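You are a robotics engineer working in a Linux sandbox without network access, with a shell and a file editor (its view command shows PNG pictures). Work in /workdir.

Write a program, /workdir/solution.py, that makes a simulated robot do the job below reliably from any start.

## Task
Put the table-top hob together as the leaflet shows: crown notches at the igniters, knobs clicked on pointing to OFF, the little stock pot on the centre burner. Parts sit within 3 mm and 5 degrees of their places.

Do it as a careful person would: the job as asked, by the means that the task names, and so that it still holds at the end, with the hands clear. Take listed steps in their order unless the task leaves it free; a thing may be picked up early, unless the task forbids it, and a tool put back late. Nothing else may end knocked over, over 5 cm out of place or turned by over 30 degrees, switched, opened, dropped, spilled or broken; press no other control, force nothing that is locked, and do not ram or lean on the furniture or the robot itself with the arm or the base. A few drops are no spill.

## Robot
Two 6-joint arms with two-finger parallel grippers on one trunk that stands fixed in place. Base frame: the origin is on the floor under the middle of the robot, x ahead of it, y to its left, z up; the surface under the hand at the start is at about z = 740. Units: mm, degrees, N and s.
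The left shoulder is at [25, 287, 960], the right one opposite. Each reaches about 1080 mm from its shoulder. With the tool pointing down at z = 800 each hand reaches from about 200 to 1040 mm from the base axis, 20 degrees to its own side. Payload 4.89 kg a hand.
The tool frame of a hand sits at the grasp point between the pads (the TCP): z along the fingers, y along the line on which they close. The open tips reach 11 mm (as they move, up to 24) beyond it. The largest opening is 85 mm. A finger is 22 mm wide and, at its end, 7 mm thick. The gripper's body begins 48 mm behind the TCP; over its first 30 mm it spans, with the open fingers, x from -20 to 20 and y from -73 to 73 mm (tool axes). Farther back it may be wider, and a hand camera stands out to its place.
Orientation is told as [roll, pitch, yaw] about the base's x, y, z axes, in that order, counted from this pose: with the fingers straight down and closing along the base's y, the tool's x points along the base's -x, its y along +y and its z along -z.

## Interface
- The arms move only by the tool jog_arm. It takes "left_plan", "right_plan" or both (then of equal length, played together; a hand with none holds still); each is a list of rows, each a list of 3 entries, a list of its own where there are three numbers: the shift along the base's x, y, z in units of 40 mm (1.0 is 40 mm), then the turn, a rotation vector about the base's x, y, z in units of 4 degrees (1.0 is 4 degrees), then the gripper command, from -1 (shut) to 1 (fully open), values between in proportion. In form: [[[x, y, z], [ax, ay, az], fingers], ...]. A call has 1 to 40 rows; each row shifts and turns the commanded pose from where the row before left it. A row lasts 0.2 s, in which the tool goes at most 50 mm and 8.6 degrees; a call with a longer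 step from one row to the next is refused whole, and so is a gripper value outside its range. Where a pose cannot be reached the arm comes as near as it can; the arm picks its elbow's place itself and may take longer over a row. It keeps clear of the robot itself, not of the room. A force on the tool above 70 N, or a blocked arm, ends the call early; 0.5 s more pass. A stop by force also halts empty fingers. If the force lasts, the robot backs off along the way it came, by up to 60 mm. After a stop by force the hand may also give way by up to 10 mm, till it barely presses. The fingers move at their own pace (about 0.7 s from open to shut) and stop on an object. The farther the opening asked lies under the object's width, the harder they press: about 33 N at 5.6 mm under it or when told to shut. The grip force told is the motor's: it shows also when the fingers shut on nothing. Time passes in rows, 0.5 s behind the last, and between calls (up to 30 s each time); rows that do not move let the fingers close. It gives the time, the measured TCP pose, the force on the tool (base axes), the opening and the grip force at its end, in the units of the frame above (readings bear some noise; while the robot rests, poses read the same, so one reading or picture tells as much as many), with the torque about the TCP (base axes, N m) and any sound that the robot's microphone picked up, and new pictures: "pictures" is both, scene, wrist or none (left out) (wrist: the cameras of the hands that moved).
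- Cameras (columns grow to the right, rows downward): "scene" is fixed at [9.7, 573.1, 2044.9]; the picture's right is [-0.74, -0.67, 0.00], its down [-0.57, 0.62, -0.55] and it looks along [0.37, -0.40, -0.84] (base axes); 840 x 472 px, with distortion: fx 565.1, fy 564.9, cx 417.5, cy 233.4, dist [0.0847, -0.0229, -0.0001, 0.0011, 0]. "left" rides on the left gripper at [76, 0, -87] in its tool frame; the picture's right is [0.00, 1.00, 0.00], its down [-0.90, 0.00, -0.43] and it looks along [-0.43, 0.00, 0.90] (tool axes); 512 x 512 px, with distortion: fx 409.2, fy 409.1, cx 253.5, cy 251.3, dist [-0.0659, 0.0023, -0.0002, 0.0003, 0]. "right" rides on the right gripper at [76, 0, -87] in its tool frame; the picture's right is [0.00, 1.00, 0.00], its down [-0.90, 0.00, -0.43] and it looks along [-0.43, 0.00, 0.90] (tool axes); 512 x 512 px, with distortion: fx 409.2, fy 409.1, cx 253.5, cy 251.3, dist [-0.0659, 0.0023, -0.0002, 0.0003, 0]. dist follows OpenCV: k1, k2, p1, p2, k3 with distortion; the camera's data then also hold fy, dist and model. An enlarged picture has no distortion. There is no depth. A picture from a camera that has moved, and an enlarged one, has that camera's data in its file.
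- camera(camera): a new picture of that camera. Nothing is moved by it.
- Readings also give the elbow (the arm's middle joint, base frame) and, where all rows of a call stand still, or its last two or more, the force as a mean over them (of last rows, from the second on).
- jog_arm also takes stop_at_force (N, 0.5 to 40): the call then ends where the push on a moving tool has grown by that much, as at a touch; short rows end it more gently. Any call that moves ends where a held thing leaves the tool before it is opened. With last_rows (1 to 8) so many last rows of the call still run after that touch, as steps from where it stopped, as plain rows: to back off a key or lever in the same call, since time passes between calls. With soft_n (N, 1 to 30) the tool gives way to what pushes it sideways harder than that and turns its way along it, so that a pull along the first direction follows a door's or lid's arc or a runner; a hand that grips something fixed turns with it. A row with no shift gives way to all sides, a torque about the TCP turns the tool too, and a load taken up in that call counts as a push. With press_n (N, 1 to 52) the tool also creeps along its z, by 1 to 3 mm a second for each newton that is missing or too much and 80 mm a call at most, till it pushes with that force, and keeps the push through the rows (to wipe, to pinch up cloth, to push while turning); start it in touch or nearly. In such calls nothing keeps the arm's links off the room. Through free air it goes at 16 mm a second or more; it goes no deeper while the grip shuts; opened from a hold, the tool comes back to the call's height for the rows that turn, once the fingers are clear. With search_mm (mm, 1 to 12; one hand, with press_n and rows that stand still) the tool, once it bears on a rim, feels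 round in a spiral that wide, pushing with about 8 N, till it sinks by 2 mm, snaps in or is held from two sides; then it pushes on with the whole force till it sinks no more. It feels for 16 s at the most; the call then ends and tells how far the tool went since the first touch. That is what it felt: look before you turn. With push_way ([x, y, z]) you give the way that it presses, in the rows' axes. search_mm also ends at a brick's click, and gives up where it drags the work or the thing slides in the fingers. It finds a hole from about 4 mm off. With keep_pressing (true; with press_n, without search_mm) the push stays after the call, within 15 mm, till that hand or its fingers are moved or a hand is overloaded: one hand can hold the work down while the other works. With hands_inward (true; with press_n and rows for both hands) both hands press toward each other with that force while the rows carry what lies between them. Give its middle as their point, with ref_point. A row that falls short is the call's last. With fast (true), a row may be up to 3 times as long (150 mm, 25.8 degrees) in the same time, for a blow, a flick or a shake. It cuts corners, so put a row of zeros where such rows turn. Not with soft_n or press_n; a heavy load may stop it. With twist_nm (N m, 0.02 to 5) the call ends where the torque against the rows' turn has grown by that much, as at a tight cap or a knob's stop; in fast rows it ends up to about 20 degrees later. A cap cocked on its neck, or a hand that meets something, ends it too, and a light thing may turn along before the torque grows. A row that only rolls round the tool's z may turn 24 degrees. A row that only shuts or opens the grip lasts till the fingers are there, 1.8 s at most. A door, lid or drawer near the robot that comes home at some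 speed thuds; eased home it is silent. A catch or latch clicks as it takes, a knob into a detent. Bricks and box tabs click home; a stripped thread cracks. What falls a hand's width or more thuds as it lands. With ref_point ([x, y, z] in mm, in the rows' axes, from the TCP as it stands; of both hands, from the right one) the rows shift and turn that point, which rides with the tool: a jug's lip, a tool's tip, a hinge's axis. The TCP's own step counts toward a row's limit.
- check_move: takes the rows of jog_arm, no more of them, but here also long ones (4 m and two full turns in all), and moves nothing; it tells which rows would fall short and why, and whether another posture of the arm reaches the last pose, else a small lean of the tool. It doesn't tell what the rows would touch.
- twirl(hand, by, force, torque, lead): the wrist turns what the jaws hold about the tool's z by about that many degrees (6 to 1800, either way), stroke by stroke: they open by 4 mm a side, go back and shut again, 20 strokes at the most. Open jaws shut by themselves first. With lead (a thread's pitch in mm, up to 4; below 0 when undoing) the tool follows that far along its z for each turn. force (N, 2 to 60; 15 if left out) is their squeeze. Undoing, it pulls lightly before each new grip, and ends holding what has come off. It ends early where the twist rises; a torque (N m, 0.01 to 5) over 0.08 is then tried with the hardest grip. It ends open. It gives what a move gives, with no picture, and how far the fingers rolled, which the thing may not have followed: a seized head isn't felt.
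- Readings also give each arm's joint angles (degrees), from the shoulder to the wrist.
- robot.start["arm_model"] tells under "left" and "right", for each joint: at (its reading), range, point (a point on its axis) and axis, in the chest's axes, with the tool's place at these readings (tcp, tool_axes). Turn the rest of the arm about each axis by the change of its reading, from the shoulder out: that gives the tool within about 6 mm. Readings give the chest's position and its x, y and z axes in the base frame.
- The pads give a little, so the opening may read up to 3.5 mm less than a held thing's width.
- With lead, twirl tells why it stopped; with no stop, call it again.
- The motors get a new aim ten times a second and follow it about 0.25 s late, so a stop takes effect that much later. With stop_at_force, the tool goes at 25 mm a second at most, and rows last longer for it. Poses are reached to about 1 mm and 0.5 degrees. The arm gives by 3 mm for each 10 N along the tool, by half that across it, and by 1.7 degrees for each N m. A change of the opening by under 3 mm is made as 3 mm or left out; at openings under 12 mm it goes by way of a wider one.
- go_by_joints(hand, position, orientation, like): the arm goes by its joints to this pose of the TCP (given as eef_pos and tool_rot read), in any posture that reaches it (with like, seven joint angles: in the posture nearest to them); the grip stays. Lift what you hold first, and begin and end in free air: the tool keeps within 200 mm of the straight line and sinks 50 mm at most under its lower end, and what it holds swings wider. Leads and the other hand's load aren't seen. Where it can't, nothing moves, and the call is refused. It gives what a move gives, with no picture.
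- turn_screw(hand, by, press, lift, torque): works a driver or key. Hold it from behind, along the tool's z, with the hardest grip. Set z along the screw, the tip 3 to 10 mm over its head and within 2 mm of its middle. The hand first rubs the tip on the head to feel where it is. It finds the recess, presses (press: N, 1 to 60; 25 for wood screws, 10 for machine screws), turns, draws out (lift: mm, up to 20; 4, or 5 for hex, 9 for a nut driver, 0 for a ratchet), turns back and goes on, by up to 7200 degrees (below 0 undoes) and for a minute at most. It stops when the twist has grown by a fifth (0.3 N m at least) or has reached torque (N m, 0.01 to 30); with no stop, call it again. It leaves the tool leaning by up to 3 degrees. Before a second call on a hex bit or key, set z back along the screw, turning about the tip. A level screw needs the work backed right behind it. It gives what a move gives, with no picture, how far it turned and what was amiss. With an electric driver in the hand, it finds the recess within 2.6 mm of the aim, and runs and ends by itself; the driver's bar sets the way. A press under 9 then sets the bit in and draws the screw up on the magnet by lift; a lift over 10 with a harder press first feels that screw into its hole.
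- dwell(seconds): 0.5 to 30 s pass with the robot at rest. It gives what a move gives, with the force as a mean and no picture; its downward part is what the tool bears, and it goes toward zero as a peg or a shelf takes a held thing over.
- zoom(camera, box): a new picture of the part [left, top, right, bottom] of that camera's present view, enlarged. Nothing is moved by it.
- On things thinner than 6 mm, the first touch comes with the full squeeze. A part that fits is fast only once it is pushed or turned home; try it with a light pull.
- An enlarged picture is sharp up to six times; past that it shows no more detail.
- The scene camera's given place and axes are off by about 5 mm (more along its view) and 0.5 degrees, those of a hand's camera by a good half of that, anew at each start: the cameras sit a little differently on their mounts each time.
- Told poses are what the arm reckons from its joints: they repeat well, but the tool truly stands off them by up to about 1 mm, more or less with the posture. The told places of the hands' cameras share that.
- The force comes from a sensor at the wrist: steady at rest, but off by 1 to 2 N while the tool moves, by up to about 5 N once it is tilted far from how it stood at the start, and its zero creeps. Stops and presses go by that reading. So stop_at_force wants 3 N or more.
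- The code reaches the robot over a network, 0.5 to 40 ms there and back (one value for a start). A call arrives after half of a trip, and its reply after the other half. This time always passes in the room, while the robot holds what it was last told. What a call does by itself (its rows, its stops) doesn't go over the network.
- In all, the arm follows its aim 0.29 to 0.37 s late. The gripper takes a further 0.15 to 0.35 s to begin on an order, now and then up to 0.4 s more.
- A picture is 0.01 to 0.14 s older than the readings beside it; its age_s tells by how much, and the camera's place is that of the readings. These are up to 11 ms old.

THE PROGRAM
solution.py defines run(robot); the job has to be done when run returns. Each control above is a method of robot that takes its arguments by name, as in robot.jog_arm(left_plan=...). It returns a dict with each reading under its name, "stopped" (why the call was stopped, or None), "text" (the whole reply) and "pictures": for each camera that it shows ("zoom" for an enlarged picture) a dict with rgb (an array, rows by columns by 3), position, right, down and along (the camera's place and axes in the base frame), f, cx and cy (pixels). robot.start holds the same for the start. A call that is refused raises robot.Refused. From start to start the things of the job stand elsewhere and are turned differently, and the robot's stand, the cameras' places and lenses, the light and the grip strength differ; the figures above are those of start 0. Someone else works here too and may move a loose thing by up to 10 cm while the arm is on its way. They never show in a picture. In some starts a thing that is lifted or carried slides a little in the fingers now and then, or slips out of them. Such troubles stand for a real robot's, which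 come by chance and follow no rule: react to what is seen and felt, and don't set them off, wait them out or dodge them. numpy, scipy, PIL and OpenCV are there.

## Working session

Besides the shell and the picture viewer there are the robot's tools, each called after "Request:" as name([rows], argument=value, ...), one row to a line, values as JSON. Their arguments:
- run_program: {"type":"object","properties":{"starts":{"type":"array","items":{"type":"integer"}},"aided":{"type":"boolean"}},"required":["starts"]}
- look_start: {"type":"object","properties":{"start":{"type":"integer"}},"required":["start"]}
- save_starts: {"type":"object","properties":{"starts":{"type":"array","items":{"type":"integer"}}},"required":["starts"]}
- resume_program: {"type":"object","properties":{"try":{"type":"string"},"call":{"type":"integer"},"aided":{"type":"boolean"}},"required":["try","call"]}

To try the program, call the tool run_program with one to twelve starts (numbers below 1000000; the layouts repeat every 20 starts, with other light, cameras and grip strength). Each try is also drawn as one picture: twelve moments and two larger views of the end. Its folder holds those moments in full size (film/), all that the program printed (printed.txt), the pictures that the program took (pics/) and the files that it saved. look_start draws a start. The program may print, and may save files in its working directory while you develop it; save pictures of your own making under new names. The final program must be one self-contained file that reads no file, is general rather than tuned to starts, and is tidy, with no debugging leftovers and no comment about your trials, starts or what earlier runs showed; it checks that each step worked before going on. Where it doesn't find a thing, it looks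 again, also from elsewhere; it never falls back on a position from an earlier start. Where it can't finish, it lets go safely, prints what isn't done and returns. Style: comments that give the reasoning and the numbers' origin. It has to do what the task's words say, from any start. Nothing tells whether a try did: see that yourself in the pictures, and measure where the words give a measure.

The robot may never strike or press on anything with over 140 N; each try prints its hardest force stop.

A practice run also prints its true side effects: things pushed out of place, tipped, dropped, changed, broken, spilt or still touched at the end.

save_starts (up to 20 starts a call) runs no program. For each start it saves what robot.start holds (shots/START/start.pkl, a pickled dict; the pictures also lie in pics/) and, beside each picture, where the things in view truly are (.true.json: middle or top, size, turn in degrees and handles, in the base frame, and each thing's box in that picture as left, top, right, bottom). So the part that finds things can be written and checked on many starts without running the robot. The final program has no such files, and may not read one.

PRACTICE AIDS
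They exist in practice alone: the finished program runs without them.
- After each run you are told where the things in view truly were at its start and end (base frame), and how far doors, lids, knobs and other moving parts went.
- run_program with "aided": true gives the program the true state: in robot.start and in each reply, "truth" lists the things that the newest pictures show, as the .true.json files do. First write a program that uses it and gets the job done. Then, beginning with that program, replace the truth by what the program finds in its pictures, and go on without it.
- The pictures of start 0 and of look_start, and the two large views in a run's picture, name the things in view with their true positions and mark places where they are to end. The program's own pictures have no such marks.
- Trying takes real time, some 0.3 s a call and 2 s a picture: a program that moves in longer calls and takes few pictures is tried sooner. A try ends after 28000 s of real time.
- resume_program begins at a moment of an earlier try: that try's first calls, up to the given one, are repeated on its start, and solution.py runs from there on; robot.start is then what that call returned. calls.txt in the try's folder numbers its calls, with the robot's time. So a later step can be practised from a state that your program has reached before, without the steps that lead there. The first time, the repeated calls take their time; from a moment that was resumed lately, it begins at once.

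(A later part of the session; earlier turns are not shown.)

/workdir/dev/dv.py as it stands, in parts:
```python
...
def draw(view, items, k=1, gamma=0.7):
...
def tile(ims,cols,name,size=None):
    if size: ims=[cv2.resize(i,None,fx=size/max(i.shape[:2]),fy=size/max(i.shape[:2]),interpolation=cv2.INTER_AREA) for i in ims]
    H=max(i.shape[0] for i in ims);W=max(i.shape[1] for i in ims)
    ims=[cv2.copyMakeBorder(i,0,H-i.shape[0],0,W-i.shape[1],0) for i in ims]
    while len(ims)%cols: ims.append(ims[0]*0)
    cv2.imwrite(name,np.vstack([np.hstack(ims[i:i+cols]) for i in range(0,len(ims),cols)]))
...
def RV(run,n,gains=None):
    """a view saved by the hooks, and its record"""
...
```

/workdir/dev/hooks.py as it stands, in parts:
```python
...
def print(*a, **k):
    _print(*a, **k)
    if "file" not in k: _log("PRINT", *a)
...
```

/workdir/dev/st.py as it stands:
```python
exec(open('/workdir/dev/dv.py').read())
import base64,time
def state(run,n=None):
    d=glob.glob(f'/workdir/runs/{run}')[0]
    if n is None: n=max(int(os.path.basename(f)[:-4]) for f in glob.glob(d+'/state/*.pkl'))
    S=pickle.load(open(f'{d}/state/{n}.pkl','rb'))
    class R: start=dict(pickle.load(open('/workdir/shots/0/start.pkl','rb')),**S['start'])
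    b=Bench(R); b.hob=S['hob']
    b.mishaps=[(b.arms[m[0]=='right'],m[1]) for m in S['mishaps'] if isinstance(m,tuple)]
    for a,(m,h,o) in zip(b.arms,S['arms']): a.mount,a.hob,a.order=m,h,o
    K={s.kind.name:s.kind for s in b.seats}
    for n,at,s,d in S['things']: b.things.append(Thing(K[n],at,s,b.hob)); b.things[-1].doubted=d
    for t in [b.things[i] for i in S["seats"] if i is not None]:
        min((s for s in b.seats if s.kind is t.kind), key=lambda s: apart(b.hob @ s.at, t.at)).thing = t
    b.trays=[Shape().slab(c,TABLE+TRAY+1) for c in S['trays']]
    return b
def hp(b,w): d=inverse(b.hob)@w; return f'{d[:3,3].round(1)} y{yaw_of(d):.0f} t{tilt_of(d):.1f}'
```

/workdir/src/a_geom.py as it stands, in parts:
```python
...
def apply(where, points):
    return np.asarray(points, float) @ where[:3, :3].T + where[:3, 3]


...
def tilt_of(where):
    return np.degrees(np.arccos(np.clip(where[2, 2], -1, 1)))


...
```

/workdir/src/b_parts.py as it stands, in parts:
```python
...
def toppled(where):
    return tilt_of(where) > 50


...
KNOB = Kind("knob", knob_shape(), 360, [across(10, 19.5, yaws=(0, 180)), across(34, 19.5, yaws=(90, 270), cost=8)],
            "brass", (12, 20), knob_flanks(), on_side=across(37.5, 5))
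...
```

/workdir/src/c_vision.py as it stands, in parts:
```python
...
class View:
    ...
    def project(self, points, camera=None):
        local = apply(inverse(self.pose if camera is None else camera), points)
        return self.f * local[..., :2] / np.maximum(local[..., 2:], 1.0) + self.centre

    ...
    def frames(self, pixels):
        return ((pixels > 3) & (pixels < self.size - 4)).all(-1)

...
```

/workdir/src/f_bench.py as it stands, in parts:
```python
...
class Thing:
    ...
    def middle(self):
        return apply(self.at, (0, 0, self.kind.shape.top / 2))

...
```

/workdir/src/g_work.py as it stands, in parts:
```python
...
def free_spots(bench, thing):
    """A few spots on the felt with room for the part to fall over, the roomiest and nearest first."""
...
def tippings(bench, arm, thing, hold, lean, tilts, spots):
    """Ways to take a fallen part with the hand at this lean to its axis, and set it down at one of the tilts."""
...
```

Request:
run_program(starts=[126,132,133,135,120,121,124,125,127,137])

```text
start 126: the program ran to its end; ended at 1603 s after 754 calls; force stops 0; side effects: none; picture: runs/031_start126/film.png
truly, at the start (base frame, mm): table-top hob middle [705.0, 120.0, 781.0], turned -90.0 degrees; small burner crown middle [760.0, -307.0, 758.0], turned -20.0 degrees; small burner cover middle [845.0, -213.0, 755.0], turned -90.0 degrees; medium burner crown middle [760.0, -213.0, 758.0], turned 140.0 degrees; medium burner cover middle [845.0, -307.0, 755.0], turned -90.0 degrees; big burner crown middle [627.0, 490.0, 758.0], turned 70.0 degrees; ring burner cover middle [763.0, 490.0, 755.0], turned -90.0 degrees; inner burner crown middle [857.0, 535.0, 758.0], turned -90.0 degrees;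 inner burner cover middle [857.0, 450.0, 755.0], turned -90.0 degrees; side grate middle [975.0, 317.0, 771.0], turned -90.0 degrees; ringed centre grate middle [975.0, -55.0, 771.0], turned -90.0 degrees; side grate middle [975.0, 142.0, 771.0], turned -90.0 degrees; knob bezel middle [657.0, -424.0, 744.0], turned -33.0 degrees; knob bezel middle [672.0, -208.0, 753.0], turned -15.0 degrees; knob bezel middle [673.0, -329.0, 753.0], turned -90.0 degrees; little stock pot middle [1005.0, -293.0, 803.0], turned -90.0 degrees
truly, at the end (base frame, mm): table-top hob middle [705.0, 120.0, 781.0], turned -90.0 degrees; medium burner crown middle [738.0, -47.0, 816.0], turned -90.0 degrees; big burner crown middle [739.0, 120.0, 816.0], turned -90.0 degrees; ring burner cover middle [739.0, 120.0, 826.0], turned -89.0 degrees; inner burner crown middle [738.0, 119.0, 821.0], turned -90.0 degrees; inner burner cover middle [738.0, 119.0, 831.0], turned -93.0 degrees; side grate middle [738.0, 287.0, 825.0], turned -90.0 degrees; ringed centre grate middle [739.0, 120.0, 825.0], turned -90.0 degrees; side grate middle [738.0, -46.0, 825.0], turned -90.0 degrees; knob bezel middle [594.0, 120.0, 807.0], turned -2.0 degrees; knob bezel middle [593.0, -47.0, 807.0], turned 0.0 degrees; knob bezel middle [593.0, 288.0, 807.0], turned -75.0 degrees; little stock pot middle [739.0, 120.0, 911.0], turned -90.0 degrees; brass control knob middle [593.0, 287.0, 827.0], turned -90.0 degrees; brass control knob middle [593.0, 120.0, 827.0], turned -90.0 degrees; brass control knob middle [593.0, -47.0, 827.0], turned -90.0 degrees
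inner crown: it isn't where it was
small crown: injected: the held thing left the tool
inner cover: injected: the held thing left the tool
small cover: injected: the held thing left the tool
middle grate: injected: the held thing left the tool
right grate: injected: the held thing left the tool
right bezel: injected: the held thing left the tool
left knob: injected: the held thing left the tool
The hob is put together.
t 1603 cpu 292

start 132: the program ran to its end; ended at 1250 s after 586 calls; force stops 0; side effects: none; picture: runs/031_start132/film.png
truly, at the start (base frame, mm): table-top hob middle [655.0, 170.0, 781.0], turned -90.0 degrees; small burner crown middle [710.0, -257.0, 758.0], turned -20.0 degrees; small burner cover middle [644.0, -366.0, 746.0], turned -125.0 degrees; medium burner crown middle [710.0, -163.0, 758.0], turned 140.0 degrees; medium burner cover middle [795.0, -257.0, 755.0], turned -90.0 degrees; big burner crown middle [577.0, 540.0, 758.0], turned 70.0 degrees; ring burner cover middle [713.0, 540.0, 755.0], turned -90.0 degrees; inner burner crown middle [807.0, 585.0, 758.0], turned -90.0 degrees; inner burner cover middle [807.0, 500.0, 755.0], turned -90.0 degrees; side grate middle [960.0, 528.0, 767.0], turned 12.0 degrees; ringed centre grate middle [925.0, -5.0, 771.0], turned -90.0 degrees; side grate middle [925.0, 192.0, 771.0], turned -90.0 degrees; knob bezel middle [530.0, -395.0, 744.0], turned 52.0 degrees; knob bezel middle [633.0, -243.0, 753.0], turned -176.0 degrees; knob bezel middle [784.0, -325.0, 749.0], turned 7.0 degrees; little stock pot middle [967.0, -257.0, 803.0], turned -97.0 degrees
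truly, at the end (base frame, mm): table-top hob middle [655.0, 170.0, 781.0], turned -90.0 degrees; small burner crown middle [688.0, 337.0, 816.0], turned -90.0 degrees; small burner cover middle [688.0, 336.0, 826.0], turned -62.0 degrees; medium burner crown middle [688.0, 4.0, 816.0], turned -90.0 degrees; medium burner cover middle [689.0, 4.0, 826.0], turned -86.0 degrees; big burner crown middle [688.0, 170.0, 816.0], turned -90.0 degrees; ring burner cover middle [688.0, 170.0, 826.0], turned -119.0 degrees; inner burner crown middle [688.0, 170.0, 821.0], turned -105.0 degrees; inner burner cover middle [689.0, 170.0, 831.0], turned -94.0 degrees; side grate middle [687.0, 338.0, 825.0], turned 90.0 degrees; ringed centre grate middle [689.0, 169.0, 825.0], turned -90.0 degrees; side grate middle [922.0, 192.0, 771.0], turned -90.0 degrees; knob bezel middle [530.0, -395.0, 744.0], turned 52.0 degrees; knob bezel middle [633.0, -243.0, 753.0], turned -176.0 degrees; knob bezel middle [784.0, -325.0, 749.0], turned 7.0 degrees; little stock pot middle [967.0, -257.0, 803.0], turned -97.0 degrees
big crown: injected: the held thing left the tool
small crown: injected: the held thing left the tool
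inner cover: the grip isn't of the right width
small cover: injected: the held thing left the tool
small cover: injected: the held thing left the tool
right grate: injected: the held thing left the tool
right grate: there is no way to grip it
right grate: there is no way to grip it
right grate: there is no way to grip it
right grate: there is no way to grip it
right grate: there is no way to grip it
right grate: there is no way to grip it
right grate: there is no way to grip it
right grate: there is no way to grip it
right grate: there is no way to grip it
Not done: right grate, left bezel, middle bezel, right bezel, left knob, middle knob, right knob, pot
t 1250 cpu 342

start 133: the program ran to its end; ended at 1438 s after 650 calls; force stops 0; side effects: none; picture: runs/031_start133/film.png
truly, at the start (base frame, mm): table-top hob middle [505.0, -30.0, 781.0], turned -90.0 degrees; small burner crown middle [627.0, -582.0, 749.0], turned -14.0 degrees; small burner cover middle [484.0, -580.0, 746.0], turned -45.0 degrees; medium burner crown middle [560.0, -363.0, 758.0], turned 140.0 degrees; medium burner cover middle [645.0, -457.0, 755.0], turned -90.0 degrees; big burner crown middle [412.0, 370.0, 758.0], turned -119.0 degrees; ring burner cover middle [563.0, 340.0, 755.0], turned -90.0 degrees; inner burner crown middle [657.0, 385.0, 758.0], turned -90.0 degrees; inner burner cover middle [777.0, 335.0, 746.0], turned 172.0 degrees; side grate middle [775.0, 167.0, 771.0], turned -90.0 degrees; ringed centre grate middle [775.0, -205.0, 771.0], turned -90.0 degrees; side grate middle [775.0, -8.0, 771.0], turned -90.0 degrees; knob bezel middle [473.0, -341.0, 753.0], turned -90.0 degrees; knob bezel middle [473.0, -410.0, 753.0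], turned -90.0 degrees; knob bezel middle [396.0, -580.0, 744.0], turned -54.0 degrees; little stock pot middle [791.0, -466.0, 803.0], turned -88.0 degrees
truly, at the end (base frame, mm): table-top hob middle [505.0, -30.0, 781.0], turned -90.0 degrees; small burner crown middle [538.0, 137.0, 816.0], turned -90.0 degrees; small burner cover middle [538.0, 137.0, 826.0], turned -45.0 degrees; medium burner crown middle [538.0, -197.0, 816.0], turned -90.0 degrees; medium burner cover middle [537.0, -197.0, 826.0], turned -89.0 degrees; ring burner cover middle [538.0, -29.0, 826.0], turned -120.0 degrees; inner burner cover middle [538.0, -29.0, 831.0], turned 158.0 degrees; side grate middle [539.0, 138.0, 825.0], turned -90.0 degrees; ringed centre grate middle [538.0, -30.0, 825.0], turned -90.0 degrees; side grate middle [539.0, -198.0, 825.0], turned -90.0 degrees; knob bezel middle [394.0, -197.0, 807.0], turned -120.0 degrees; knob bezel middle [394.0, -30.0, 807.0], turned -76.0 degrees; knob bezel middle [394.0, 137.0, 807.0], turned -40.0 degrees; little stock pot middle [539.0, -31.0, 911.0], turned -87.0 degrees; brass control knob middle [393.0, 137.0, 827.0], turned -91.0 degrees; brass control knob middle [393.0, -30.0, 827.0], turned -90.0 degrees
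big crown: injected: the held thing left the tool
medium cover: injected: the held thing left the tool
middle grate: injected: the held thing left the tool
middle knob: stopped in row 4 (right hand): the held thing left the tool; the commanded pose is now the measured one
right knob: stopped in row 11 (right hand): the held thing left the tool; the commanded pose is now the measured one
pot: injected: the held thing left the tool
The hob is put together.
t 1438 cpu 321

start 135: the program ran to its end; ended at 1497 s after 689 calls; force stops 0; side effects: none; picture: runs/031_start135/film.png
truly, at the start (base frame, mm): table-top hob middle [655.0, 70.0, 781.0], turned -90.0 degrees; small burner crown middle [710.0, -357.0, 758.0], turned -20.0 degrees; small burner cover middle [587.0, -330.0, 755.0], turned -137.0 degrees; medium burner crown middle [710.0, -263.0, 758.0], turned 140.0 degrees; medium burner cover middle [795.0, -357.0, 755.0], turned -90.0 degrees; big burner crown middle [552.0, 450.0, 758.0], turned -144.0 degrees; ring burner cover middle [713.0, 440.0, 755.0], turned -90.0 degrees; inner burner crown middle [807.0, 485.0, 758.0], turned -90.0 degrees; inner burner cover middle [913.0, 436.0, 746.0], turned 6.0 degrees; side grate middle [925.0, 267.0, 771.0], turned -90.0 degrees; ringed centre grate middle [925.0, -105.0, 771.0], turned -90.0 degrees; side grate middle [925.0, 92.0, 771.0], turned -90.0 degrees; knob bezel middle [830.0, -479.0, 744.0], turned 156.0 degrees; knob bezel middle [536.0, -461.0, 744.0], turned 27.0 degrees; knob bezel middle [758.0, -486.0, 744.0], turned 90.0 degrees; little stock pot middle [957.0, -346.0, 803.0], turned -88.0 degrees
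truly, at the end (base frame, mm): table-top hob middle [655.0, 70.0, 781.0], turned -90.0 degrees; small burner crown middle [688.0, 237.0, 816.0], turned -90.0 degrees; small burner cover middle [689.0, 237.0, 826.0], turned -107.0 degrees; medium burner crown middle [688.0, -97.0, 816.0], turned -90.0 degrees; medium burner cover middle [688.0, -97.0, 826.0], turned -75.0 degrees; big burner crown middle [689.0, 70.0, 816.0], turned -90.0 degrees; ring burner cover middle [689.0, 70.0, 826.0], turned -90.0 degrees; inner burner crown middle [688.0, 70.0, 821.0], turned -105.0 degrees; side grate middle [687.0, 237.0, 825.0], turned -90.0 degrees; ringed centre grate middle [688.0, 70.0, 825.0], turned -90.0 degrees; side grate middle [688.0, -97.0, 825.0], turned -90.0 degrees; knob bezel middle [543.0, 237.0, 807.0], turned 169.0 degrees; knob bezel middle [543.0, -97.0, 807.0], turned 43.0 degrees; knob bezel middle [543.0, 71.0, 807.0], turned 106.0 degrees; little stock pot middle [688.0, 70.0, 911.0], turned -90.0 degrees; brass control knob middle [543.0, 237.0, 827.0], turned -91.0 degrees
big crown: injected: the held thing left the tool
ring cover: injected: the held thing left the tool
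middle grate: injected: the held thing left the tool
right grate: injected: the held thing left the tool
right grate: there is no way to grip it
middle knob: injected: the held thing left the tool
middle knob: injected: the held thing left the tool
The hob is put together.
t 1497 cpu 318

start 120: the program ran to its end; ended at 1894 s after 778 calls; force stops 0; side effects: none; picture: runs/031_start120/film.png
truly, at the start (base frame, mm): table-top hob middle [555.0, 20.0, 781.0], turned -90.0 degrees; small burner crown middle [668.0, -424.0, 758.0], turned 157.0 degrees; small burner cover middle [695.0, -313.0, 755.0], turned -90.0 degrees; medium burner crown middle [610.0, -313.0, 758.0], turned 140.0 degrees; medium burner cover middle [507.0, -533.0, 746.0], turned -50.0 degrees; big burner crown middle [479.0, 398.0, 758.0], turned 68.0 degrees; ring burner cover middle [615.0, 394.0, 755.0], turned -92.0 degrees; inner burner crown middle [710.0, 436.0, 758.0], turned -92.0 degrees; inner burner cover middle [865.0, 373.0, 746.0], turned -109.0 degrees; side grate middle [825.0, 217.0, 771.0], turned -90.0 degrees; ringed centre grate middle [825.0, -155.0, 771.0], turned -90.0 degrees; side grate middle [825.0, 42.0, 771.0], turned -90.0 degrees; knob bezel middle [523.0, -291.0, 753.0], turned -90.0 degrees; knob bezel middle [630.0, -535.0, 744.0], turned 173.0 degrees; knob bezel middle [398.0, -289.0, 750.0], turned -7.0 degrees; little stock pot middle [880.0, -408.0, 803.0], turned -93.0 degrees
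truly, at the end (base frame, mm): table-top hob middle [555.0, 20.0, 781.0], turned -90.0 degrees; medium burner crown middle [589.0, -147.0, 816.0], turned -90.0 degrees; medium burner cover middle [589.0, -147.0, 826.0], turned -50.0 degrees; big burner crown middle [588.0, 20.0, 816.0], turned -90.0 degrees; ring burner cover middle [588.0, 19.0, 826.0], turned -92.0 degrees; inner burner crown middle [588.0, 21.0, 821.0], turned -91.0 degrees; side grate middle [588.0, 188.0, 825.0], turned -90.0 degrees; ringed centre grate middle [588.0, 20.0, 825.0], turned -90.0 degrees; side grate middle [589.0, -147.0, 825.0], turned -90.0 degrees; knob bezel middle [443.0, -147.0, 807.0], turned -8.0 degrees; little stock pot middle [880.0, -408.0, 803.0], turned -93.0 degrees; brass control knob middle [465.0, -285.0, 764.0], turned -13.0 degrees; brass control knob middle [559.0, -336.0, 763.0], turned 141.0 degrees
medium crown: the grip isn't of the right width
medium crown: injected: the held thing left the tool
ring cover: injected: the held thing left the tool
ring cover: injected: the held thing left the tool
inner cover: stopped in row 6 (left hand): the held thing left the tool; the commanded pose is now the measured one
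left grate: injected: the held thing left the tool
left grate: it sits off its place
middle knob: injected: the held thing left the tool
middle knob: injected: the held thing left the tool
middle knob: the grip isn't of the right width
middle knob: the grip isn't of the right width
middle knob: the grip isn't of the right width
middle knob: the grip isn't of the right width
middle knob: the grip isn't of the right width
middle knob: the grip isn't of the right width
middle knob: the grip isn't of the right width
Not done: middle knob, right knob, pot
t 1894 cpu 492

start 121: the program ran to its end; ended at 1165 s after 589 calls; force stops 0; side effects: none; picture: runs/031_start121/film.png
truly, at the start (base frame, mm): table-top hob middle [555.0, 70.0, 781.0], turned -90.0 degrees; small burner crown middle [612.0, -409.0, 758.0], turned -173.0 degrees; small burner cover middle [695.0, -263.0, 755.0], turned -90.0 degrees; medium burner crown middle [610.0, -263.0, 758.0], turned 140.0 degrees; medium burner cover middle [734.0, -488.0, 746.0], turned -15.0 degrees; big burner crown middle [445.0, 447.0, 758.0], turned -176.0 degrees; ring burner cover middle [613.0, 440.0, 755.0], turned -90.0 degrees; inner burner crown middle [707.0, 485.0, 758.0], turned -90.0 degrees; inner burner cover middle [785.0, 589.0, 746.0], turned -94.0 degrees; side grate middle [825.0, 267.0, 771.0], turned -90.0 degrees; ringed centre grate middle [825.0, -105.0, 771.0], turned -90.0 degrees; side grate middle [825.0, 92.0, 771.0], turned -90.0 degrees; knob bezel middle [523.0, -241.0, 753.0], turned -90.0 degrees; knob bezel middle [523.0, -310.0, 753.0], turned -90.0 degrees; knob bezel middle [411.0, -380.0, 753.0], turned 84.0 degrees; little stock pot middle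 [878.0, -361.0, 803.0], turned -98.0 degrees
truly, at the end (base frame, mm): table-top hob middle [555.0, 70.0, 781.0], turned -90.0 degrees; small burner crown middle [588.0, 237.0, 816.0], turned -90.0 degrees; small burner cover middle [589.0, 237.0, 826.0], turned -90.0 degrees; medium burner crown middle [588.0, -97.0, 816.0], turned -90.0 degrees; medium burner cover middle [588.0, -98.0, 826.0], turned 0.0 degrees; big burner crown middle [588.0, 70.0, 816.0], turned -89.0 degrees; ring burner cover middle [588.0, 70.0, 826.0], turned -89.0 degrees; inner burner crown middle [588.0, 70.0, 821.0], turned -120.0 degrees; inner burner cover middle [588.0, 70.0, 831.0], turned -109.0 degrees; side grate middle [588.0, -98.0, 825.0], turned -90.0 degrees; ringed centre grate middle [589.0, 70.0, 825.0], turned -90.0 degrees; side grate middle [589.0, 237.0, 825.0], turned -90.0 degrees; knob bezel middle [442.0, 237.0, 807.0], turned -90.0 degrees; knob bezel middle [443.0, 70.0, 807.0], turned -75.0 degrees; knob bezel middle [443.0, -98.0, 807.0], turned 83.0 degrees; little stock pot middle [588.0, 71.0, 911.0], turned -90.0 degrees
right grate: it sits off its place
middle bezel: injected: the held thing left the tool
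The hob is put together.
t 1165 cpu 148

start 124: the program ran to its end; ended at 1247 s after 624 calls; force stops 0; side effects: none; picture: runs/031_start124/film.png
truly, at the start (base frame, mm): table-top hob middle [605.0, 170.0, 781.0], turned -90.0 degrees; small burner crown middle [719.0, -348.0, 749.0], turned 109.0 degrees; small burner cover middle [748.0, -176.0, 755.0], turned 11.0 degrees; medium burner crown middle [660.0, -163.0, 758.0], turned 140.0 degrees; medium burner cover middle [745.0, -257.0, 755.0], turned -90.0 degrees; big burner crown middle [480.0, 546.0, 758.0], turned -164.0 degrees; ring burner cover middle [663.0, 540.0, 755.0], turned -90.0 degrees; inner burner crown middle [757.0, 585.0, 758.0], turned -90.0 degrees; inner burner cover middle [562.0, 680.0, 746.0], turned -24.0 degrees; side grate middle [875.0, 367.0, 771.0], turned -90.0 degrees; ringed centre grate middle [875.0, -5.0, 771.0], turned -90.0 degrees; side grate middle [875.0, 192.0, 771.0], turned -90.0 degrees; knob bezel middle [573.0, -141.0, 753.0], turned -90.0 degrees; knob bezel middle [654.0, -261.0, 753.0], turned 76.0 degrees; knob bezel middle [631.0, -341.0, 744.0], turned 157.0 degrees; little stock pot middle [915.0, -240.0, 803.0], turned -89.0 degrees
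truly, at the end (base frame, mm): table-top hob middle [605.0, 170.0, 781.0], turned -90.0 degrees; small burner crown middle [638.0, 337.0, 816.0], turned -90.0 degrees; small burner cover middle [639.0, 336.0, 826.0], turned 41.0 degrees; medium burner crown middle [638.0, 3.0, 816.0], turned -90.0 degrees; medium burner cover middle [638.0, 3.0, 826.0], turned -90.0 degrees; big burner crown middle [638.0, 170.0, 816.0], turned -90.0 degrees; ring burner cover middle [637.0, 169.0, 826.0], turned 166.0 degrees; inner burner crown middle [638.0, 170.0, 821.0], turned -105.0 degrees; side grate middle [638.0, 337.0, 825.0], turned -90.0 degrees; ringed centre grate middle [639.0, 170.0, 825.0], turned -90.0 degrees; side grate middle [638.0, 4.0, 825.0], turned -90.0 degrees; knob bezel middle [493.0, 170.0, 807.0], turned -105.0 degrees; knob bezel middle [493.0, 3.0, 807.0], turned 76.0 degrees; knob bezel middle [493.0, 337.0, 807.0], turned 142.0 degrees; little stock pot middle [639.0, 170.0, 911.0], turned -90.0 degrees; brass control knob middle [493.0, 170.0, 827.0], turned -90.0 degrees
big crown: injected: the held thing left the tool
ring cover: injected: the held thing left the tool
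The hob is put together.
t 1247 cpu 159

start 125: the program ran to its end; ended at 1521 s after 750 calls; force stops 0; side effects: none; picture: runs/031_start125/film.png
truly, at the start (base frame, mm): table-top hob middle [555.0, 70.0, 781.0], turned -90.0 degrees; small burner crown middle [610.0, -357.0, 758.0], turned -20.0 degrees; small burner cover middle [657.0, -457.0, 746.0], turned -2.0 degrees; medium burner crown middle [610.0, -263.0, 758.0], turned 140.0 degrees; medium burner cover middle [559.0, -491.0, 746.0], turned 20.0 degrees; big burner crown middle [470.0, 464.0, 758.0], turned 166.0 degrees; ring burner cover middle [613.0, 440.0, 755.0], turned -90.0 degrees; inner burner crown middle [707.0, 485.0, 758.0], turned -90.0 degrees; inner burner cover middle [707.0, 400.0, 755.0], turned -90.0 degrees; side grate middle [825.0, 267.0, 771.0], turned -90.0 degrees; ringed centre grate middle [825.0, -105.0, 771.0], turned -90.0 degrees; side grate middle [825.0, 92.0, 771.0], turned -90.0 degrees; knob bezel middle [523.0, -241.0, 753.0], turned -90.0 degrees; knob bezel middle [523.0, -310.0, 753.0], turned -90.0 degrees; knob bezel middle [523.0, -379.0, 753.0], turned -90.0 degrees; little stock pot middle [842.0, -348.0, 803.0], turned -93.0 degrees
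truly, at the end (base frame, mm): table-top hob middle [555.0, 59.0, 781.0], turned -90.0 degrees; small burner crown middle [589.0, 227.0, 816.0], turned -90.0 degrees; small burner cover middle [590.0, 227.0, 826.0], turned -3.0 degrees; medium burner crown middle [588.0, -108.0, 816.0], turned -90.0 degrees; medium burner cover middle [588.0, -107.0, 826.0], turned 35.0 degrees; big burner crown middle [589.0, 59.0, 816.0], turned -90.0 degrees; ring burner cover middle [589.0, 59.0, 826.0], turned -89.0 degrees; inner burner crown middle [588.0, 60.0, 821.0], turned -105.0 degrees; inner burner cover middle [589.0, 60.0, 831.0], turned -120.0 degrees; side grate middle [825.0, 267.0, 771.0], turned -90.0 degrees; ringed centre grate middle [589.0, 59.0, 825.0], turned -90.0 degrees; side grate middle [825.0, 92.0, 771.0], turned -90.0 degrees; knob bezel middle [523.0, -310.0, 753.0], turned -90.0 degrees; knob bezel middle [523.0, -379.0, 753.0], turned -90.0 degrees; little stock pot middle [842.0, -348.0, 803.0], turned -93.0 degrees; brass control knob middle [450.0, -227.0, 764.0], turned 118.0 degrees
inner cover: injected: the held thing left the tool
middle grate: injected: the held thing left the tool
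middle grate: its seat doesn't look right
middle grate: it doesn't sink into its seat
middle grate: its seat doesn't look right
middle grate: it doesn't sink into its seat
middle grate: it doesn't sink into its seat
middle grate: it doesn't sink into its seat
middle grate: it doesn't sink into its seat
middle grate: it doesn't sink into its seat
middle grate: its seat doesn't look right
Not done: middle grate, left grate, right grate, left bezel, middle bezel, right bezel, left knob, middle knob, right knob, pot
t 1521 cpu 352

start 127: the program ran to its end; ended at 1059 s after 500 calls; force stops 0; side effects: none; picture: runs/031_start127/film.png
truly, at the start (base frame, mm): table-top hob middle [605.0, -30.0, 781.0], turned -90.0 degrees; small burner crown middle [658.0, -480.0, 758.0], turned -44.0 degrees; small burner cover middle [745.0, -363.0, 755.0], turned -90.0 degrees; medium burner crown middle [660.0, -363.0, 758.0], turned 140.0 degrees; medium burner cover middle [751.0, -488.0, 755.0], turned -54.0 degrees; big burner crown middle [482.0, 360.0, 758.0], turned -165.0 degrees; ring burner cover middle [663.0, 340.0, 755.0], turned -90.0 degrees; inner burner crown middle [757.0, 385.0, 758.0], turned -90.0 degrees; inner burner cover middle [955.0, 333.0, 746.0], turned -135.0 degrees; side grate middle [875.0, 167.0, 771.0], turned -90.0 degrees; ringed centre grate middle [875.0, -205.0, 771.0], turned -90.0 degrees; side grate middle [875.0, -8.0, 771.0], turned -90.0 degrees; knob bezel middle [573.0, -341.0, 753.0], turned -90.0 degrees; knob bezel middle [599.0, -582.0, 744.0], turned -10.0 degrees; knob bezel middle [511.0, -583.0, 744.0], turned -10.0 degrees; little stock pot middle [925.0, -453.0, 803.0], turned -90.0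 degrees
truly, at the end (base frame, mm): table-top hob middle [605.0, -30.0, 781.0], turned -90.0 degrees; small burner crown middle [639.0, 137.0, 816.0], turned -90.0 degrees; small burner cover middle [639.0, 137.0, 826.0], turned -90.0 degrees; medium burner crown middle [638.0, -197.0, 816.0], turned -91.0 degrees; medium burner cover middle [639.0, -197.0, 826.0], turned -55.0 degrees; big burner crown middle [638.0, -30.0, 816.0], turned -90.0 degrees; ring burner cover middle [638.0, -30.0, 826.0], turned -105.0 degrees; inner burner crown middle [639.0, -30.0, 821.0], turned -90.0 degrees; inner burner cover middle [638.0, -30.0, 831.0], turned -149.0 degrees; side grate middle [637.0, 137.0, 825.0], turned -90.0 degrees; ringed centre grate middle [639.0, -31.0, 825.0], turned -90.0 degrees; side grate middle [872.0, -7.0, 771.0], turned -90.0 degrees; knob bezel middle [573.0, -341.0, 753.0], turned -90.0 degrees; knob bezel middle [599.0, -582.0, 744.0], turned -10.0 degrees; knob bezel middle [511.0, -583.0, 744.0], turned -10.0 degrees; little stock pot middle [925.0, -453.0, 803.0], turned -90.0 degrees
inner cover: injected: the held thing left the tool
left grate: injected: the held thing left the tool
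right grate: injected: the held thing left the tool
right grate: there is no way to grip it
right grate: there is no way to grip it
right grate: there is no way to grip it
right grate: there is no way to grip it
right grate: there is no way to grip it
right grate: there is no way to grip it
right grate: there is no way to grip it
right grate: there is no way to grip it
right grate: there is no way to grip it
Not done: right grate, left bezel, middle bezel, right bezel, left knob, middle knob, right knob, pot
t 1059 cpu 339

start 137: the program ran to its end; ended at 1554 s after 707 calls; force stops 0; side effects: none; picture: runs/031_start137/film.png
truly, at the start (base frame, mm): table-top hob middle [555.0, 70.0, 781.0], turned -90.0 degrees; small burner crown middle [610.0, -357.0, 758.0], turned -20.0 degrees; small burner cover middle [701.0, -255.0, 755.0], turned -4.0 degrees; medium burner crown middle [610.0, -263.0, 758.0], turned 140.0 degrees; medium burner cover middle [695.0, -357.0, 755.0], turned -90.0 degrees; big burner crown middle [461.0, 450.0, 758.0], turned -120.0 degrees; ring burner cover middle [613.0, 440.0, 755.0], turned -90.0 degrees; inner burner crown middle [707.0, 485.0, 758.0], turned -90.0 degrees; inner burner cover middle [801.0, 443.0, 746.0], turned 121.0 degrees; side grate middle [825.0, 267.0, 771.0], turned -90.0 degrees; ringed centre grate middle [825.0, -105.0, 771.0], turned -90.0 degrees; side grate middle [825.0, 92.0, 771.0], turned -90.0 degrees; knob bezel middle [520.0, -233.0, 753.0], turned -2.0 degrees; knob bezel middle [523.0, -310.0, 753.0], turned -90.0 degrees; knob bezel middle [694.0, -471.0, 744.0], turned 17.0 degrees; little stock pot middle [871.0, -366.0, 803.0], turned -70.0 degrees
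truly, at the end (base frame, mm): table-top hob middle [555.0, 70.0, 781.0], turned -90.0 degrees; small burner crown middle [587.0, 237.0, 816.0], turned -90.0 degrees; small burner cover middle [587.0, 237.0, 826.0], turned -4.0 degrees; medium burner crown middle [588.0, -97.0, 816.0], turned -90.0 degrees; medium burner cover middle [588.0, -97.0, 826.0], turned -90.0 degrees; ring burner cover middle [588.0, 70.0, 826.0], turned -121.0 degrees; inner burner cover middle [588.0, 70.0, 831.0], turned 118.0 degrees; side grate middle [589.0, -97.0, 825.0], turned -90.0 degrees; ringed centre grate middle [589.0, 70.0, 825.0], turned -90.0 degrees; side grate middle [588.0, 237.0, 825.0], turned -90.0 degrees; knob bezel middle [444.0, 70.0, 807.0], turned -81.0 degrees; knob bezel middle [443.0, 237.0, 807.0], turned 17.0 degrees; little stock pot middle [589.0, 70.0, 911.0], turned -90.0 degrees; brass control knob middle [443.0, 70.0, 827.0], turned -90.0 degrees; brass control knob middle [443.0, 237.0, 827.0], turned -90.0 degrees
small cover: injected: the held thing left the tool
middle grate: stopped in row 6 (left hand): the held thing left the tool; the commanded pose is now the measured one
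left grate: stopped in row 10 (left hand): the held thing left the tool; the commanded pose is now the measured one
left bezel: the grip isn't of the right width
right knob: injected: the held thing left the tool
right knob: injected: the held thing left the tool
The hob is put together.
t 1554 cpu 293
```

```bash
cd /workdir && cp -r src bak/src031 && for s in 127 132; do n=$(grep -n "PLAN right grate" runs/031_start$s/log.txt | head -1 | cut -d: -f1); sed -n "$n,\$p" runs/031_start$s/log.txt | grep -E "PLAN|INJ|FOUND|PRINT" | head -6 | cut -c1-190; echo; done
n=$(grep -n "PLAN middle knob" runs/031_start120/log.txt | head -1 | cut -d: -f1); sed -n "$n,\$p" runs/031_start120/log.txt | grep -E "PLAN|INJ|FOUND|PRINT|TIP|jog.* 2 \{\}" | head -22 | cut -c1-190
```

```text
[406 737s] PLAN right grate -> right grate left [236.63  22.42 -53.79] y0.1 t0.1 grip [-66.2    0.    48.43] y-90.0 t0.0 turn 0 merit 8.6 cpu 0.3
[413 765s] INJECTED side grate [237.21  22.72 -26.84] y0.2 t0.2
[417 773s] PRINT right grate: injected: the held thing left the tool
[427 793s]   FOUND side grate [233.96  22.76 -54.27] y0.2 t0.1 s0.78
[427 793s] NOPLAN right grate ['[233.96  22.76 -54.27] y0.2 t0.1'] cpu 2.3
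[427 793s] PRINT right grate: there is no way to grip it

[493 952s] PLAN right grate -> right grate left [238.26  21.81 -52.81] y0.1 t0.1 grip [-66.2    0.    48.43] y-90.0 t0.0 turn 0 merit 6.7 cpu 0.4
[500 970s] INJECTED side grate [238.61  21.62 -21.94] y0.1 t0.4
[504 978s] PRINT right grate: injected: the held thing left the tool
[513 992s]   FOUND side grate [235.98  21.66 -52.67] y0.1 t0.1 s0.83
[513 992s] NOPLAN right grate ['[235.98  21.66 -52.67] y0.1 t0.1'] cpu 2.1
[513 992s] PRINT right grate: there is no way to grip it

[613 1214s] PLAN middle knob -> middle knob left [-136.96 -380.04  -52.99] y-75.1 t0.0 grip [ 0.   0.  43.8] y0.0 t0.0 turn 0 merit 20.6 cpu 0.5
[619 1236s]   jog left 2 {} [-137.97 -380.39   -9.67] y-75.1 t0.5 F [-0.2, 0.4, 0.0] w 10.0 g 44.7 []
[620 1236s] INJECTED knob [-138.06 -379.94  -23.69] y-75.0 t0.1
[621 1240s]   jog left 2 {} [-138.35 -380.39   20.13] y-75.1 t0.5 F [-0.3, 0.2, -0.7] w 0.0 g 36.5 []
[622 1241s]   jog left 2 {} [-138.35 -380.39   20.13] y-75.1 t0.5 F [-0.4, 0.5, -1.3] w 0.0 g 35.7 []
[623 1242s]   jog left 2 {} [-138.35 -380.39   20.13] y-75.1 t0.5 F [-0.7, 0.5, -1.2] w 6.0 g 0.1 []
[624 1244s] PRINT middle knob: injected: the held thing left the tool
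[634 1259s]   FOUND knob [-137.93 -380.12  -52.78] y-75.3 t0.0 s0.77
[634 1259s] PLAN middle knob -> middle knob right [-137.93 -380.12  -52.78] y-75.3 t0.0 grip [ 0.   0.  43.8] y0.0 t0.0 turn 0 merit 20.1 cpu 0.5
[639 1313s]   jog right 2 {} [-137.97 -380.09   -9.67] y-75.5 t0.2 F [-1.0, -1.3, -0.3] w 10.0 g 45.0 []
[642 1315s] INJECTED knob [-136.65    0.54   35.08] y-1.0 t0.1
[643 1323s]   jog right 2 {} [-136.93    0.42   79.89] y-0.8 t0.2 F [-1.0, -1.7, -0.9] w 0.0 g 36.1 []
[644 1324s]   jog right 2 {} [-136.93    0.42   79.89] y-0.8 t0.2 F [-0.9, -1.5, -0.9] w 0.0 g 36.2 []
[645 1326s]   jog right 2 {} [-136.93    0.42   79.89] y-0.8 t0.2 F [-1.1, -1.5, -0.6] w 6.0 g 0.0 []
[646 1328s] PRINT middle knob: injected: the held thing left the tool
[656 1343s]   FOUND knob [-132.57  -57.17   26.28] y-163.0 t137.7 s0.50
[656 1343s] TIP knob left [-132.57  -57.17   26.28] y-163.0 t137.7 hand [-135.93  -51.14   41.29] y-78.2 t9.5 -> [ -38.18 -350.93  -26.08] y-150.2 t137.6 hand [ -42.95 -346.13  -11.02] y-45.
[660 1409s]   jog left 2 {} [-136.55  -51.18   41.89] y-78.3 t9.5 F [-0.2, -0.4, -0.6] w 36.0 g 44.1 []
[664 1423s]   jog left 2 {} [ -42.95 -346.19  -10.33] y-45.0 t6.3 F [-0.3, -0.4, -0.7] w 41.6 g 0.1 []
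[671 1442s]   FOUND knob [ -38.78 -351.7   -27.95] y-128.9 t137.2 s0.53
[671 1442s] TIP knob right [ -38.78 -351.7   -27.95] y-128.9 t137.2 hand [ -40.95 -349.93  -11.17] y-38.7 t5.2 -> [   5.79 -395.19  -29.49] y-135.0 t137.2 hand [   3.81 -393.21  -12.71] y-44
[675 1473s]   jog right 2 {} [ -40.54 -349.18  -11.63] y-39.0 t5.3 F [-1.3, -0.3, -0.2] w 34.4 g 45.1 []
```

```bash
cd /workdir && n=$(grep -n "PLAN middle grate" runs/031_start125/log.txt | head -1 | cut -d: -f1); sed -n "$n,\$p" runs/031_start125/log.txt | grep -v -E "cand|genexpr" | sed -E 's/\["stopped.*/STOP/' | head -36 | cut -c1-190; grep -E "sight_seat" runs/031_start125/log.txt | head -12 | cut -c1-150
```

```text
[355 624s] PLAN middle grate -> middle grate left [ 237.13 -175.22  -53.48] y-0.0 t0.1 grip [ 0.   66.29 42.44] y0.0 t13.9 turn 0 merit 19.7 cpu 0.5
[358 636s]   fit take [358] [ 235.84 -173.92  -54.69] y-0.0 t0.3 d [-1.29  1.31 -1.21] [0.1 0.3 0. ] s0.78
[359 639s]   jog left 13 {'stop_at_force': 6} [ 236.85 -104.26    1.52] y-0.3 t14.1 F [0.8, 0.9, -0.7] w 68.0 g 0.0 []
[360 641s]   jog left 7 {'stop_at_force': 6} [ 236.55 -107.58  -12.67] y0.2 t13.8 F [-0.5, 1.1, -0.7] w 68.0 g 0.0 []
[361 643s]   jog left 2 {} [ 236.15 -107.78  -11.77] y0.1 t13.4 F [-0.2, 0.3, 0.5] w 56.4 g 34.3 []
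[363 645s]   held [ -0.49 -54.25 -56.72] y-0.3 t12.6 moved [-0.18  0.18  0.33] [-0.7 -0.2 -0.2]
[365 654s]   jog left 5 {'stop_at_force': 10} [-0.44 66.23 81.7 ] y0.2 t12.6 F [0.0, 0.2, -7.8] w 56.0 g 34.0 []
[366 654s]   held [ -0.63 -54.18 -56.59] y-0.3 t12.5 moved [-0.14  0.07  0.13] [-0.1 -0.  -0. ]
[367 654s]   fit sight_seat [367] [-0.42  0.11 -1.32] y0.1 t0.2 d [ 0.57 -0.31  0.21] [-0. -0.  0.] s0.79
[369 658s]   jog left 7 {'stop_at_force': 10} [ 0.46 65.31 69.7 ] y0.2 t12.8 F [0.0, 0.3, -7.3] w 56.0 g 34.2 []
[370 658s] INJECTED centre grate [-0.07 -0.31 17.84] y0.4 t0.1
[371 662s]   jog left 2 {} [ 1.25 73.91 67.39] y0.4 t11.1 F [-1.2, 27.3, 12.9] w 0.0 g 28.5 []
[372 663s]   jog left 2 {} [ 0.56 67.41 68.1 ] y0.3 t12.2 F [-1.6, 9.2, 14.1] w 0.0 g 28.0 []
[373 665s]   jog left 2 {} [ 0.66 67.21 69.1 ] y0.3 t12.1 F [-0.3, 0.0, 2.1] w 5.6 g 0.0 []
[375 668s] PRINT middle grate: injected: the held thing left the tool
[375 668s] SURVEY [ 0.  2. 46.] (150.0, 420, 0) ['centre grate']
[382 682s]   refine centre grate [378, 382] [  0.12 -12.68  -0.51] y0.1 t0.1 -> [ -0.77 -12.16  -1.64] y-0.3 t0.4 s0.89 e1055
[382 682s]   refine centre grate [378, 382] [  0.12 -10.68  -0.51] y0.1 t0.1 -> [ -0.77 -12.17  -1.64] y-0.3 t0.4 s0.88 e1047
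[383 682s]   refine centre grate [379, 383] [80.12 -7.54 29.46] y5.0 t19.9 -> [85.86 -4.74 36.72] y3.2 t17.2 s0.22 e-47
[383 682s]   refine centre grate [379, 383] [74.13 -4.98 35.09] y5.0 t19.9 -> [74.33 -6.28 38.51] y4.2 t21.0 s0.22 e-39
[384 682s]   refine centre grate [380, 384] [ -4.77 -97.68  -0.41] y-0.0 t20.0 -> [   1.44 -102.02  -13.88] y1.7 t12.3 s0.21 e-56
[384 682s]   refine centre grate [380, 384] [  -3.25 -104.83  -11.88] y-0.0 t20.0 -> [   1.02 -101.8   -13.75] y1.9 t12.7 s0.23 e-33
[384 682s]   FOUND centre grate [ -0.71 -12.12  -1.6 ] y-0.2 t0.1 s0.89
[384 682s] RESULT middle grate [  0.26 -12.54  -0.08] y-0.3 t0.2 s0.89 it sits off its place
[384 682s] PLAN middle grate -> middle grate right [ -0.71 -12.12  -1.6 ] y-0.2 t0.1 grip [  0.   -66.29  42.44] y0.0 t13.9 turn 0 merit 19.5 cpu 0.6
[387 707s]   fit take [387] [  0.5  -12.14  -0.23] y-0.4 t0.2 d [ 1.22 -0.02  1.37] [ 0.1 -0.3 -0.2] s0.77
[388 710s]   jog right 12 {'stop_at_force': 6} [ -0.06 -82.1   55.57] y-0.5 t14.0 F [0.8, -0.1, 0.2] w 67.2 g 0.3 []
[389 712s]   jog right 7 {'stop_at_force': 6} [ -0.37 -78.82  42.47] y-0.5 t14.0 F [0.9, -0.8, -0.2] w 67.2 g 0.0 []
[390 714s]   jog right 2 {} [ -0.47 -78.42  42.97] y-0.4 t13.5 F [0.9, 0.1, 2.8] w 56.4 g 34.2 []
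[392 716s]   held [  0.03  54.39 -56.72] y0.1 t12.6 moved [-0.31  0.06  0.79] [0.9 0.3 0. ]
[394 720s]   jog right 5 {'stop_at_force': 10} [ -0.37 -64.77  84.05] y-0.4 t12.7 F [0.3, -0.6, -7.2] w 56.0 g 33.0 []
[395 720s]   held [ -0.37  54.95 -56.48] y0.1 t12.6 moved [-0.39  0.56  0.24] [ 0.1 -0.   0.1]
[396 720s]   fit sight_seat [396] [ 0.4   1.51 -0.47] y-0.0 t0.0 d [ 0.4   1.51 -0.47] [ 0.  0. -0.] s0.25
[397 722s]   jog right 2 {} [ -0.37 -64.77  84.05] y-0.4 t12.7 F [0.5, -0.6, -7.2] w 56.0 g 32.2 []
[398 725s]   jog right 9 {'stop_at_force': 30} [ -0.56 -64.74 112.05] y-0.4 t12.7 F [0.1, 0.0, -7.5] w 56.0 g 32.8 []
[400 728s]   jog right 7 {'stop_at_force': 10} [ -0.76 -78.69  70.77] y-0.4 t13.3 F [0.5, -0.2, -7.5] w 56.0 g 32.1 []
[171 226s]   fit sight_seat [171] [-1.1   0.66  2.51] y0.1 t0.2 d [-0.12  0.24  0.04] [-0. -0.  0.] s0.90
[192 274s]   fit sight_seat [192] [-0.44  0.49  7.57] y0.1 t0.2 d [0.51 0.07 0.1 ] [-0. -0.  0.] s0.86
[215 323s]   fit sight_seat [215] [  -0.04 -167.01    4.05] y-0.0 t0.0 d [-0.04 -0.01  0.05] [ 0.  0. -0.] s0.86
[237 378s]   fit sight_seat [237] [ -0.09 167.26   3.96] y-0.0 t0.0 d [-0.09  0.26 -0.04] [ 0.  0. -0.] s0.85
[258 424s]   fit sight_seat [258] [-0.04  0.21 15.76] y0.1 t0.2 d [ 0.88 -0.21  0.3 ] [-0. -0.  0.] s0.86
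[302 507s]   fit sight_seat [302] [-0.38  0.32 20.68] y0.1 t0.2 d [ 0.52 -0.11  0.21] [-0. -0.  0.] s0.71
[323 556s]   fit sight_seat [323] [  -0.16 -166.81   16.64] y-0.0 t0.0 d [-0.16  0.19 -0.36] [ 0.  0. -0.] s0.85
[345 606s]   fit sight_seat [345] [  0.43 166.99  16.9 ] y-0.0 t0.0 d [ 0.43 -0.01 -0.1 ] [ 0.  0. -0.] s0.81
[367 654s]   fit sight_seat [367] [-0.42  0.11 -1.32] y0.1 t0.2 d [ 0.57 -0.31  0.21] [-0. -0.  0.] s0.79
[396 720s]   fit sight_seat [396] [ 0.4   1.51 -0.47] y-0.0 t0.0 d [ 0.4   1.51 -0.47] [ 0.  0. -0.] s0.25
[425 794s]   fit sight_seat [425] [-0.09  1.42 -1.6 ] y0.1 t0.2 d [ 0.9   1.   -0.07] [-0. -0.  0.] s0.54
[473 897s]   fit sight_seat [473] [ 1.07  0.64 -0.15] y-0.0 t0.0 d [ 1.07  0.64 -0.15] [ 0.  0. -0.] s0.31
```

```bash
cd /workdir && sed -n '/^\[671 /,$p' runs/031_start120/log.txt | grep -E "FOUND|PRINT|TIP|jog.* 2 \{\}" | head -16 | cut -c1-215; grep -h "left the tool" runs/029*/log.txt runs/03*/log.txt | grep " jog " | sed -E 's/.* w ([0-9.]+) g ([0-9.]+).*/\1:\2/' | tr '\n' ' '; sed -n '/^\[664 /,/^\[671 /p' runs/031_start120/log.txt | grep refine | cut -c1-170 | head -8; grep -n "^def " dev/dv.py
```

```text
[671 1442s]   FOUND knob [ -38.78 -351.7   -27.95] y-128.9 t137.2 s0.53
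[671 1442s] TIP knob right [ -38.78 -351.7   -27.95] y-128.9 t137.2 hand [ -40.95 -349.93  -11.17] y-38.7 t5.2 -> [   5.79 -395.19  -29.49] y-135.0 t137.2 hand [   3.81 -393.21  -12.71] y-44.9 t5.2 merit -14.0 cpu 6
[675 1473s]   jog right 2 {} [ -40.54 -349.18  -11.63] y-39.0 t5.3 F [-1.3, -0.3, -0.2] w 34.4 g 45.1 []
[676 1474s]   jog right 2 {} [ -40.54 -349.18  -11.63] y-39.0 t5.3 F [-1.5, -0.4, -0.2] w 40.4 g 0.1 []
[678 1478s] PRINT middle knob: the grip isn't of the right width
[685 1487s]   FOUND knob [ -38.07 -350.74  -27.79] y50.7 t137.3 s0.54
[685 1487s] TIP knob left [ -38.07 -350.74  -27.79] y50.7 t137.3 hand [ -43.39 -346.42  -12.76] y-37.8 t6.7 -> [ -95.16 -395.53  -28.54] y44.8 t137.3 hand [-100.   -390.66  -13.51] y-45.1 t6.7 merit -14.3 cpu 5.9
[691 1534s]   jog left 2 {} [ -43.45 -346.19  -12.63] y-37.9 t6.5 F [-1.2, -0.3, -0.6] w 34.4 g 44.7 []
[692 1535s]   jog left 2 {} [ -43.45 -346.19  -12.63] y-37.9 t6.5 F [-0.7, -0.3, -1.1] w 40.4 g 0.0 []
[694 1540s] PRINT middle knob: the grip isn't of the right width
[704 1555s]   FOUND knob [ -38.13 -350.93  -27.84] y-129.6 t137.3 s0.54
[704 1555s] TIP knob right [ -38.13 -350.93  -27.84] y-129.6 t137.3 hand [ -43.43 -346.57  -12.82] y141.7 t6.8 -> [ -82.48 -407.43  -29.41] y45.2 t137.2 hand [ -77.6  -412.28  -14.4 ] y-44.9 t6.8 merit -19.0 cpu 6.5
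[708 1610s]   jog right 2 {} [ -43.25 -346.89  -12.63] y141.7 t6.7 F [-0.5, -0.5, -0.1] w 34.0 g 45.0 []
[709 1611s]   jog right 2 {} [ -43.25 -346.99  -12.63] y141.7 t6.7 F [-0.3, -0.4, -0.1] w 40.4 g 0.0 []
[711 1615s] PRINT middle knob: the grip isn't of the right width
[716 1626s]   FOUND knob [ -38.14 -350.95  -27.99] y-128.7 t137.1 s0.53
0.0:22.0 0.0:17.0 0.0:32.9 19.1:1.7 0.0:29.3 0.0:25.6 35.6:1.7 0.0:25.9 0.0:25.5 0.0:23.9 0.0:20.9 20.9:1.6 34.4:0.0 0.0:24.9 15.7:2.0 26.4:0.0 0.0:29.6 0.0:33.6 0.0:35.2 0.0:35.9 36.9:1.9 0.0:2.8 [671 1442s]   refine knob [669, 671] [ -37.99 -355.3   -39.14] y60.1 t0.0 -> [ -34.68 -355.29  -43.89] y-47.6 t0.9 s0.22 e-15
5:def shots(run): return pickle.load(open(glob.glob(f'/workdir/runs/{run:03d}_*/shots.pkl')[0],'rb'))
6:def draw(view, items, k=1, gamma=0.7):
17:def tile(ims,cols,name,size=None):
23:def locate(shape,where,view,r=6,zs=(0,),step=0.7):
26:def bundle(build, x0, prior, groups, sig=(3,2,1.5,1,1,0.8)):
42:def load(run,start): return pickle.load(open(f'/workdir/runs/{run:03d}_start{start}/shots.pkl','rb'))
43:def VV(S,k):
46:def plane(v,W,o,eu,ev,ur,vr,k,tick=5):
67:def GAINS(d,side):
72:def RV(run,n,gains=None):
```

```bash
cd /workdir && cat > /tmp/k.py <<'E'
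exec(open('/workdir/dev/st.py').read())
b=state('031_start120',671)
t=[t for t in b.things if t.kind is KNOB and toppled(t.at)][0]
print(hp(b,t.at)); 
ims=[]
for n in (666,667,670,671):
    try: v=RV('031_start120',n)
    except Exception as e: print(n,e); continue
    px=v.project(t.middle())
    if not v.frames(px): continue
    im=draw(v,[(KNOB.fallen,t.at)]); ims.append(im)
    ims.append(np.clip(255*(v.rgb/255)**0.7,0,255).astype(np.uint8)[...,::-1].copy())
tile(ims[:6],2,'/tmp/k.png',400)
pts=apply(t.at,KNOB.fallen.points); print(np.sort(pts[:,2])[:20]-749)
for arm in b.arms:
    for lean in range(-180,181,4):
        P=list(tippings(b,arm,t,KNOB.on_side,lean,(0,12,24,36,48),free_spots(b,t)))
        if P: p=max(P,key=lambda p:p.merit); print(arm.side,lean,round(p.merit,1),tilt_of(t.at@p.grip).round(),tilt_of(p.seat.at).round(),tilt_of(p.seat.at@p.grip).round())
E
sed -n 6,22p dev/dv.py; python3 /tmp/k.py
```

```text
def draw(view, items, k=1, gamma=0.7):
    im=(255*np.minimum(view.rgb/255,1)**gamma).astype(np.uint8)[...,::-1].copy()
    im=cv2.resize(im,None,fx=k,fy=k,interpolation=cv2.INTER_CUBIC)
    im[cv2.resize(view.blocked,None,fx=k,fy=k,interpolation=cv2.INTER_NEAREST)>0]//=2
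    for shape,where in items:
        i,p,n=view.edges_of(shape,where)
        if not len(i): continue
        o,s=view.crossings(p,n,3); hit=(s*(np.abs(o)<1.3)).max(1)
        for q,h in zip(p,hit):
            cv2.circle(im,tuple(np.round(((q+.5)*k-.5)*8).astype(int)),8,(0,255,0) if h>.4 else (255,0,255),-1,cv2.LINE_AA,3)
    return im
def tile(ims,cols,name,size=None):
    if size: ims=[cv2.resize(i,None,fx=size/max(i.shape[:2]),fy=size/max(i.shape[:2]),interpolation=cv2.INTER_AREA) for i in ims]
    H=max(i.shape[0] for i in ims);W=max(i.shape[1] for i in ims)
    ims=[cv2.copyMakeBorder(i,0,H-i.shape[0],0,W-i.shape[1],0) for i in ims]
    while len(ims)%cols: ims.append(ims[0]*0)
    cv2.imwrite(name,np.vstack([np.hstack(ims[i:i+cols]) for i in range(0,len(ims),cols)]))
[ -38.8 -351.7  -27.9] y-129 t137.2
666 [Errno 2] No such file or directory: '/workdir/runs/031_start120/v/666.pkl'
667 [Errno 2] No such file or directory: '/workdir/runs/031_start120/v/667.pkl'
670 [Errno 2] No such file or directory: '/workdir/runs/031_start120/v/670.pkl'
[1.5  1.5  1.51 1.51 1.51 1.51 1.51 1.51 1.51 1.51 1.51 1.51 1.52 1.52 1.52 1.52 1.52 1.52 1.52 1.52]
right -92 -13.8 45.0 48.0 44.0
right -88 -8.0 49.0 48.0 40.0
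right -84 -8.9 53.0 48.0 36.0
right -80 -7.4 57.0 36.0 44.0
right -76 -10.6 61.0 36.0 40.0
```

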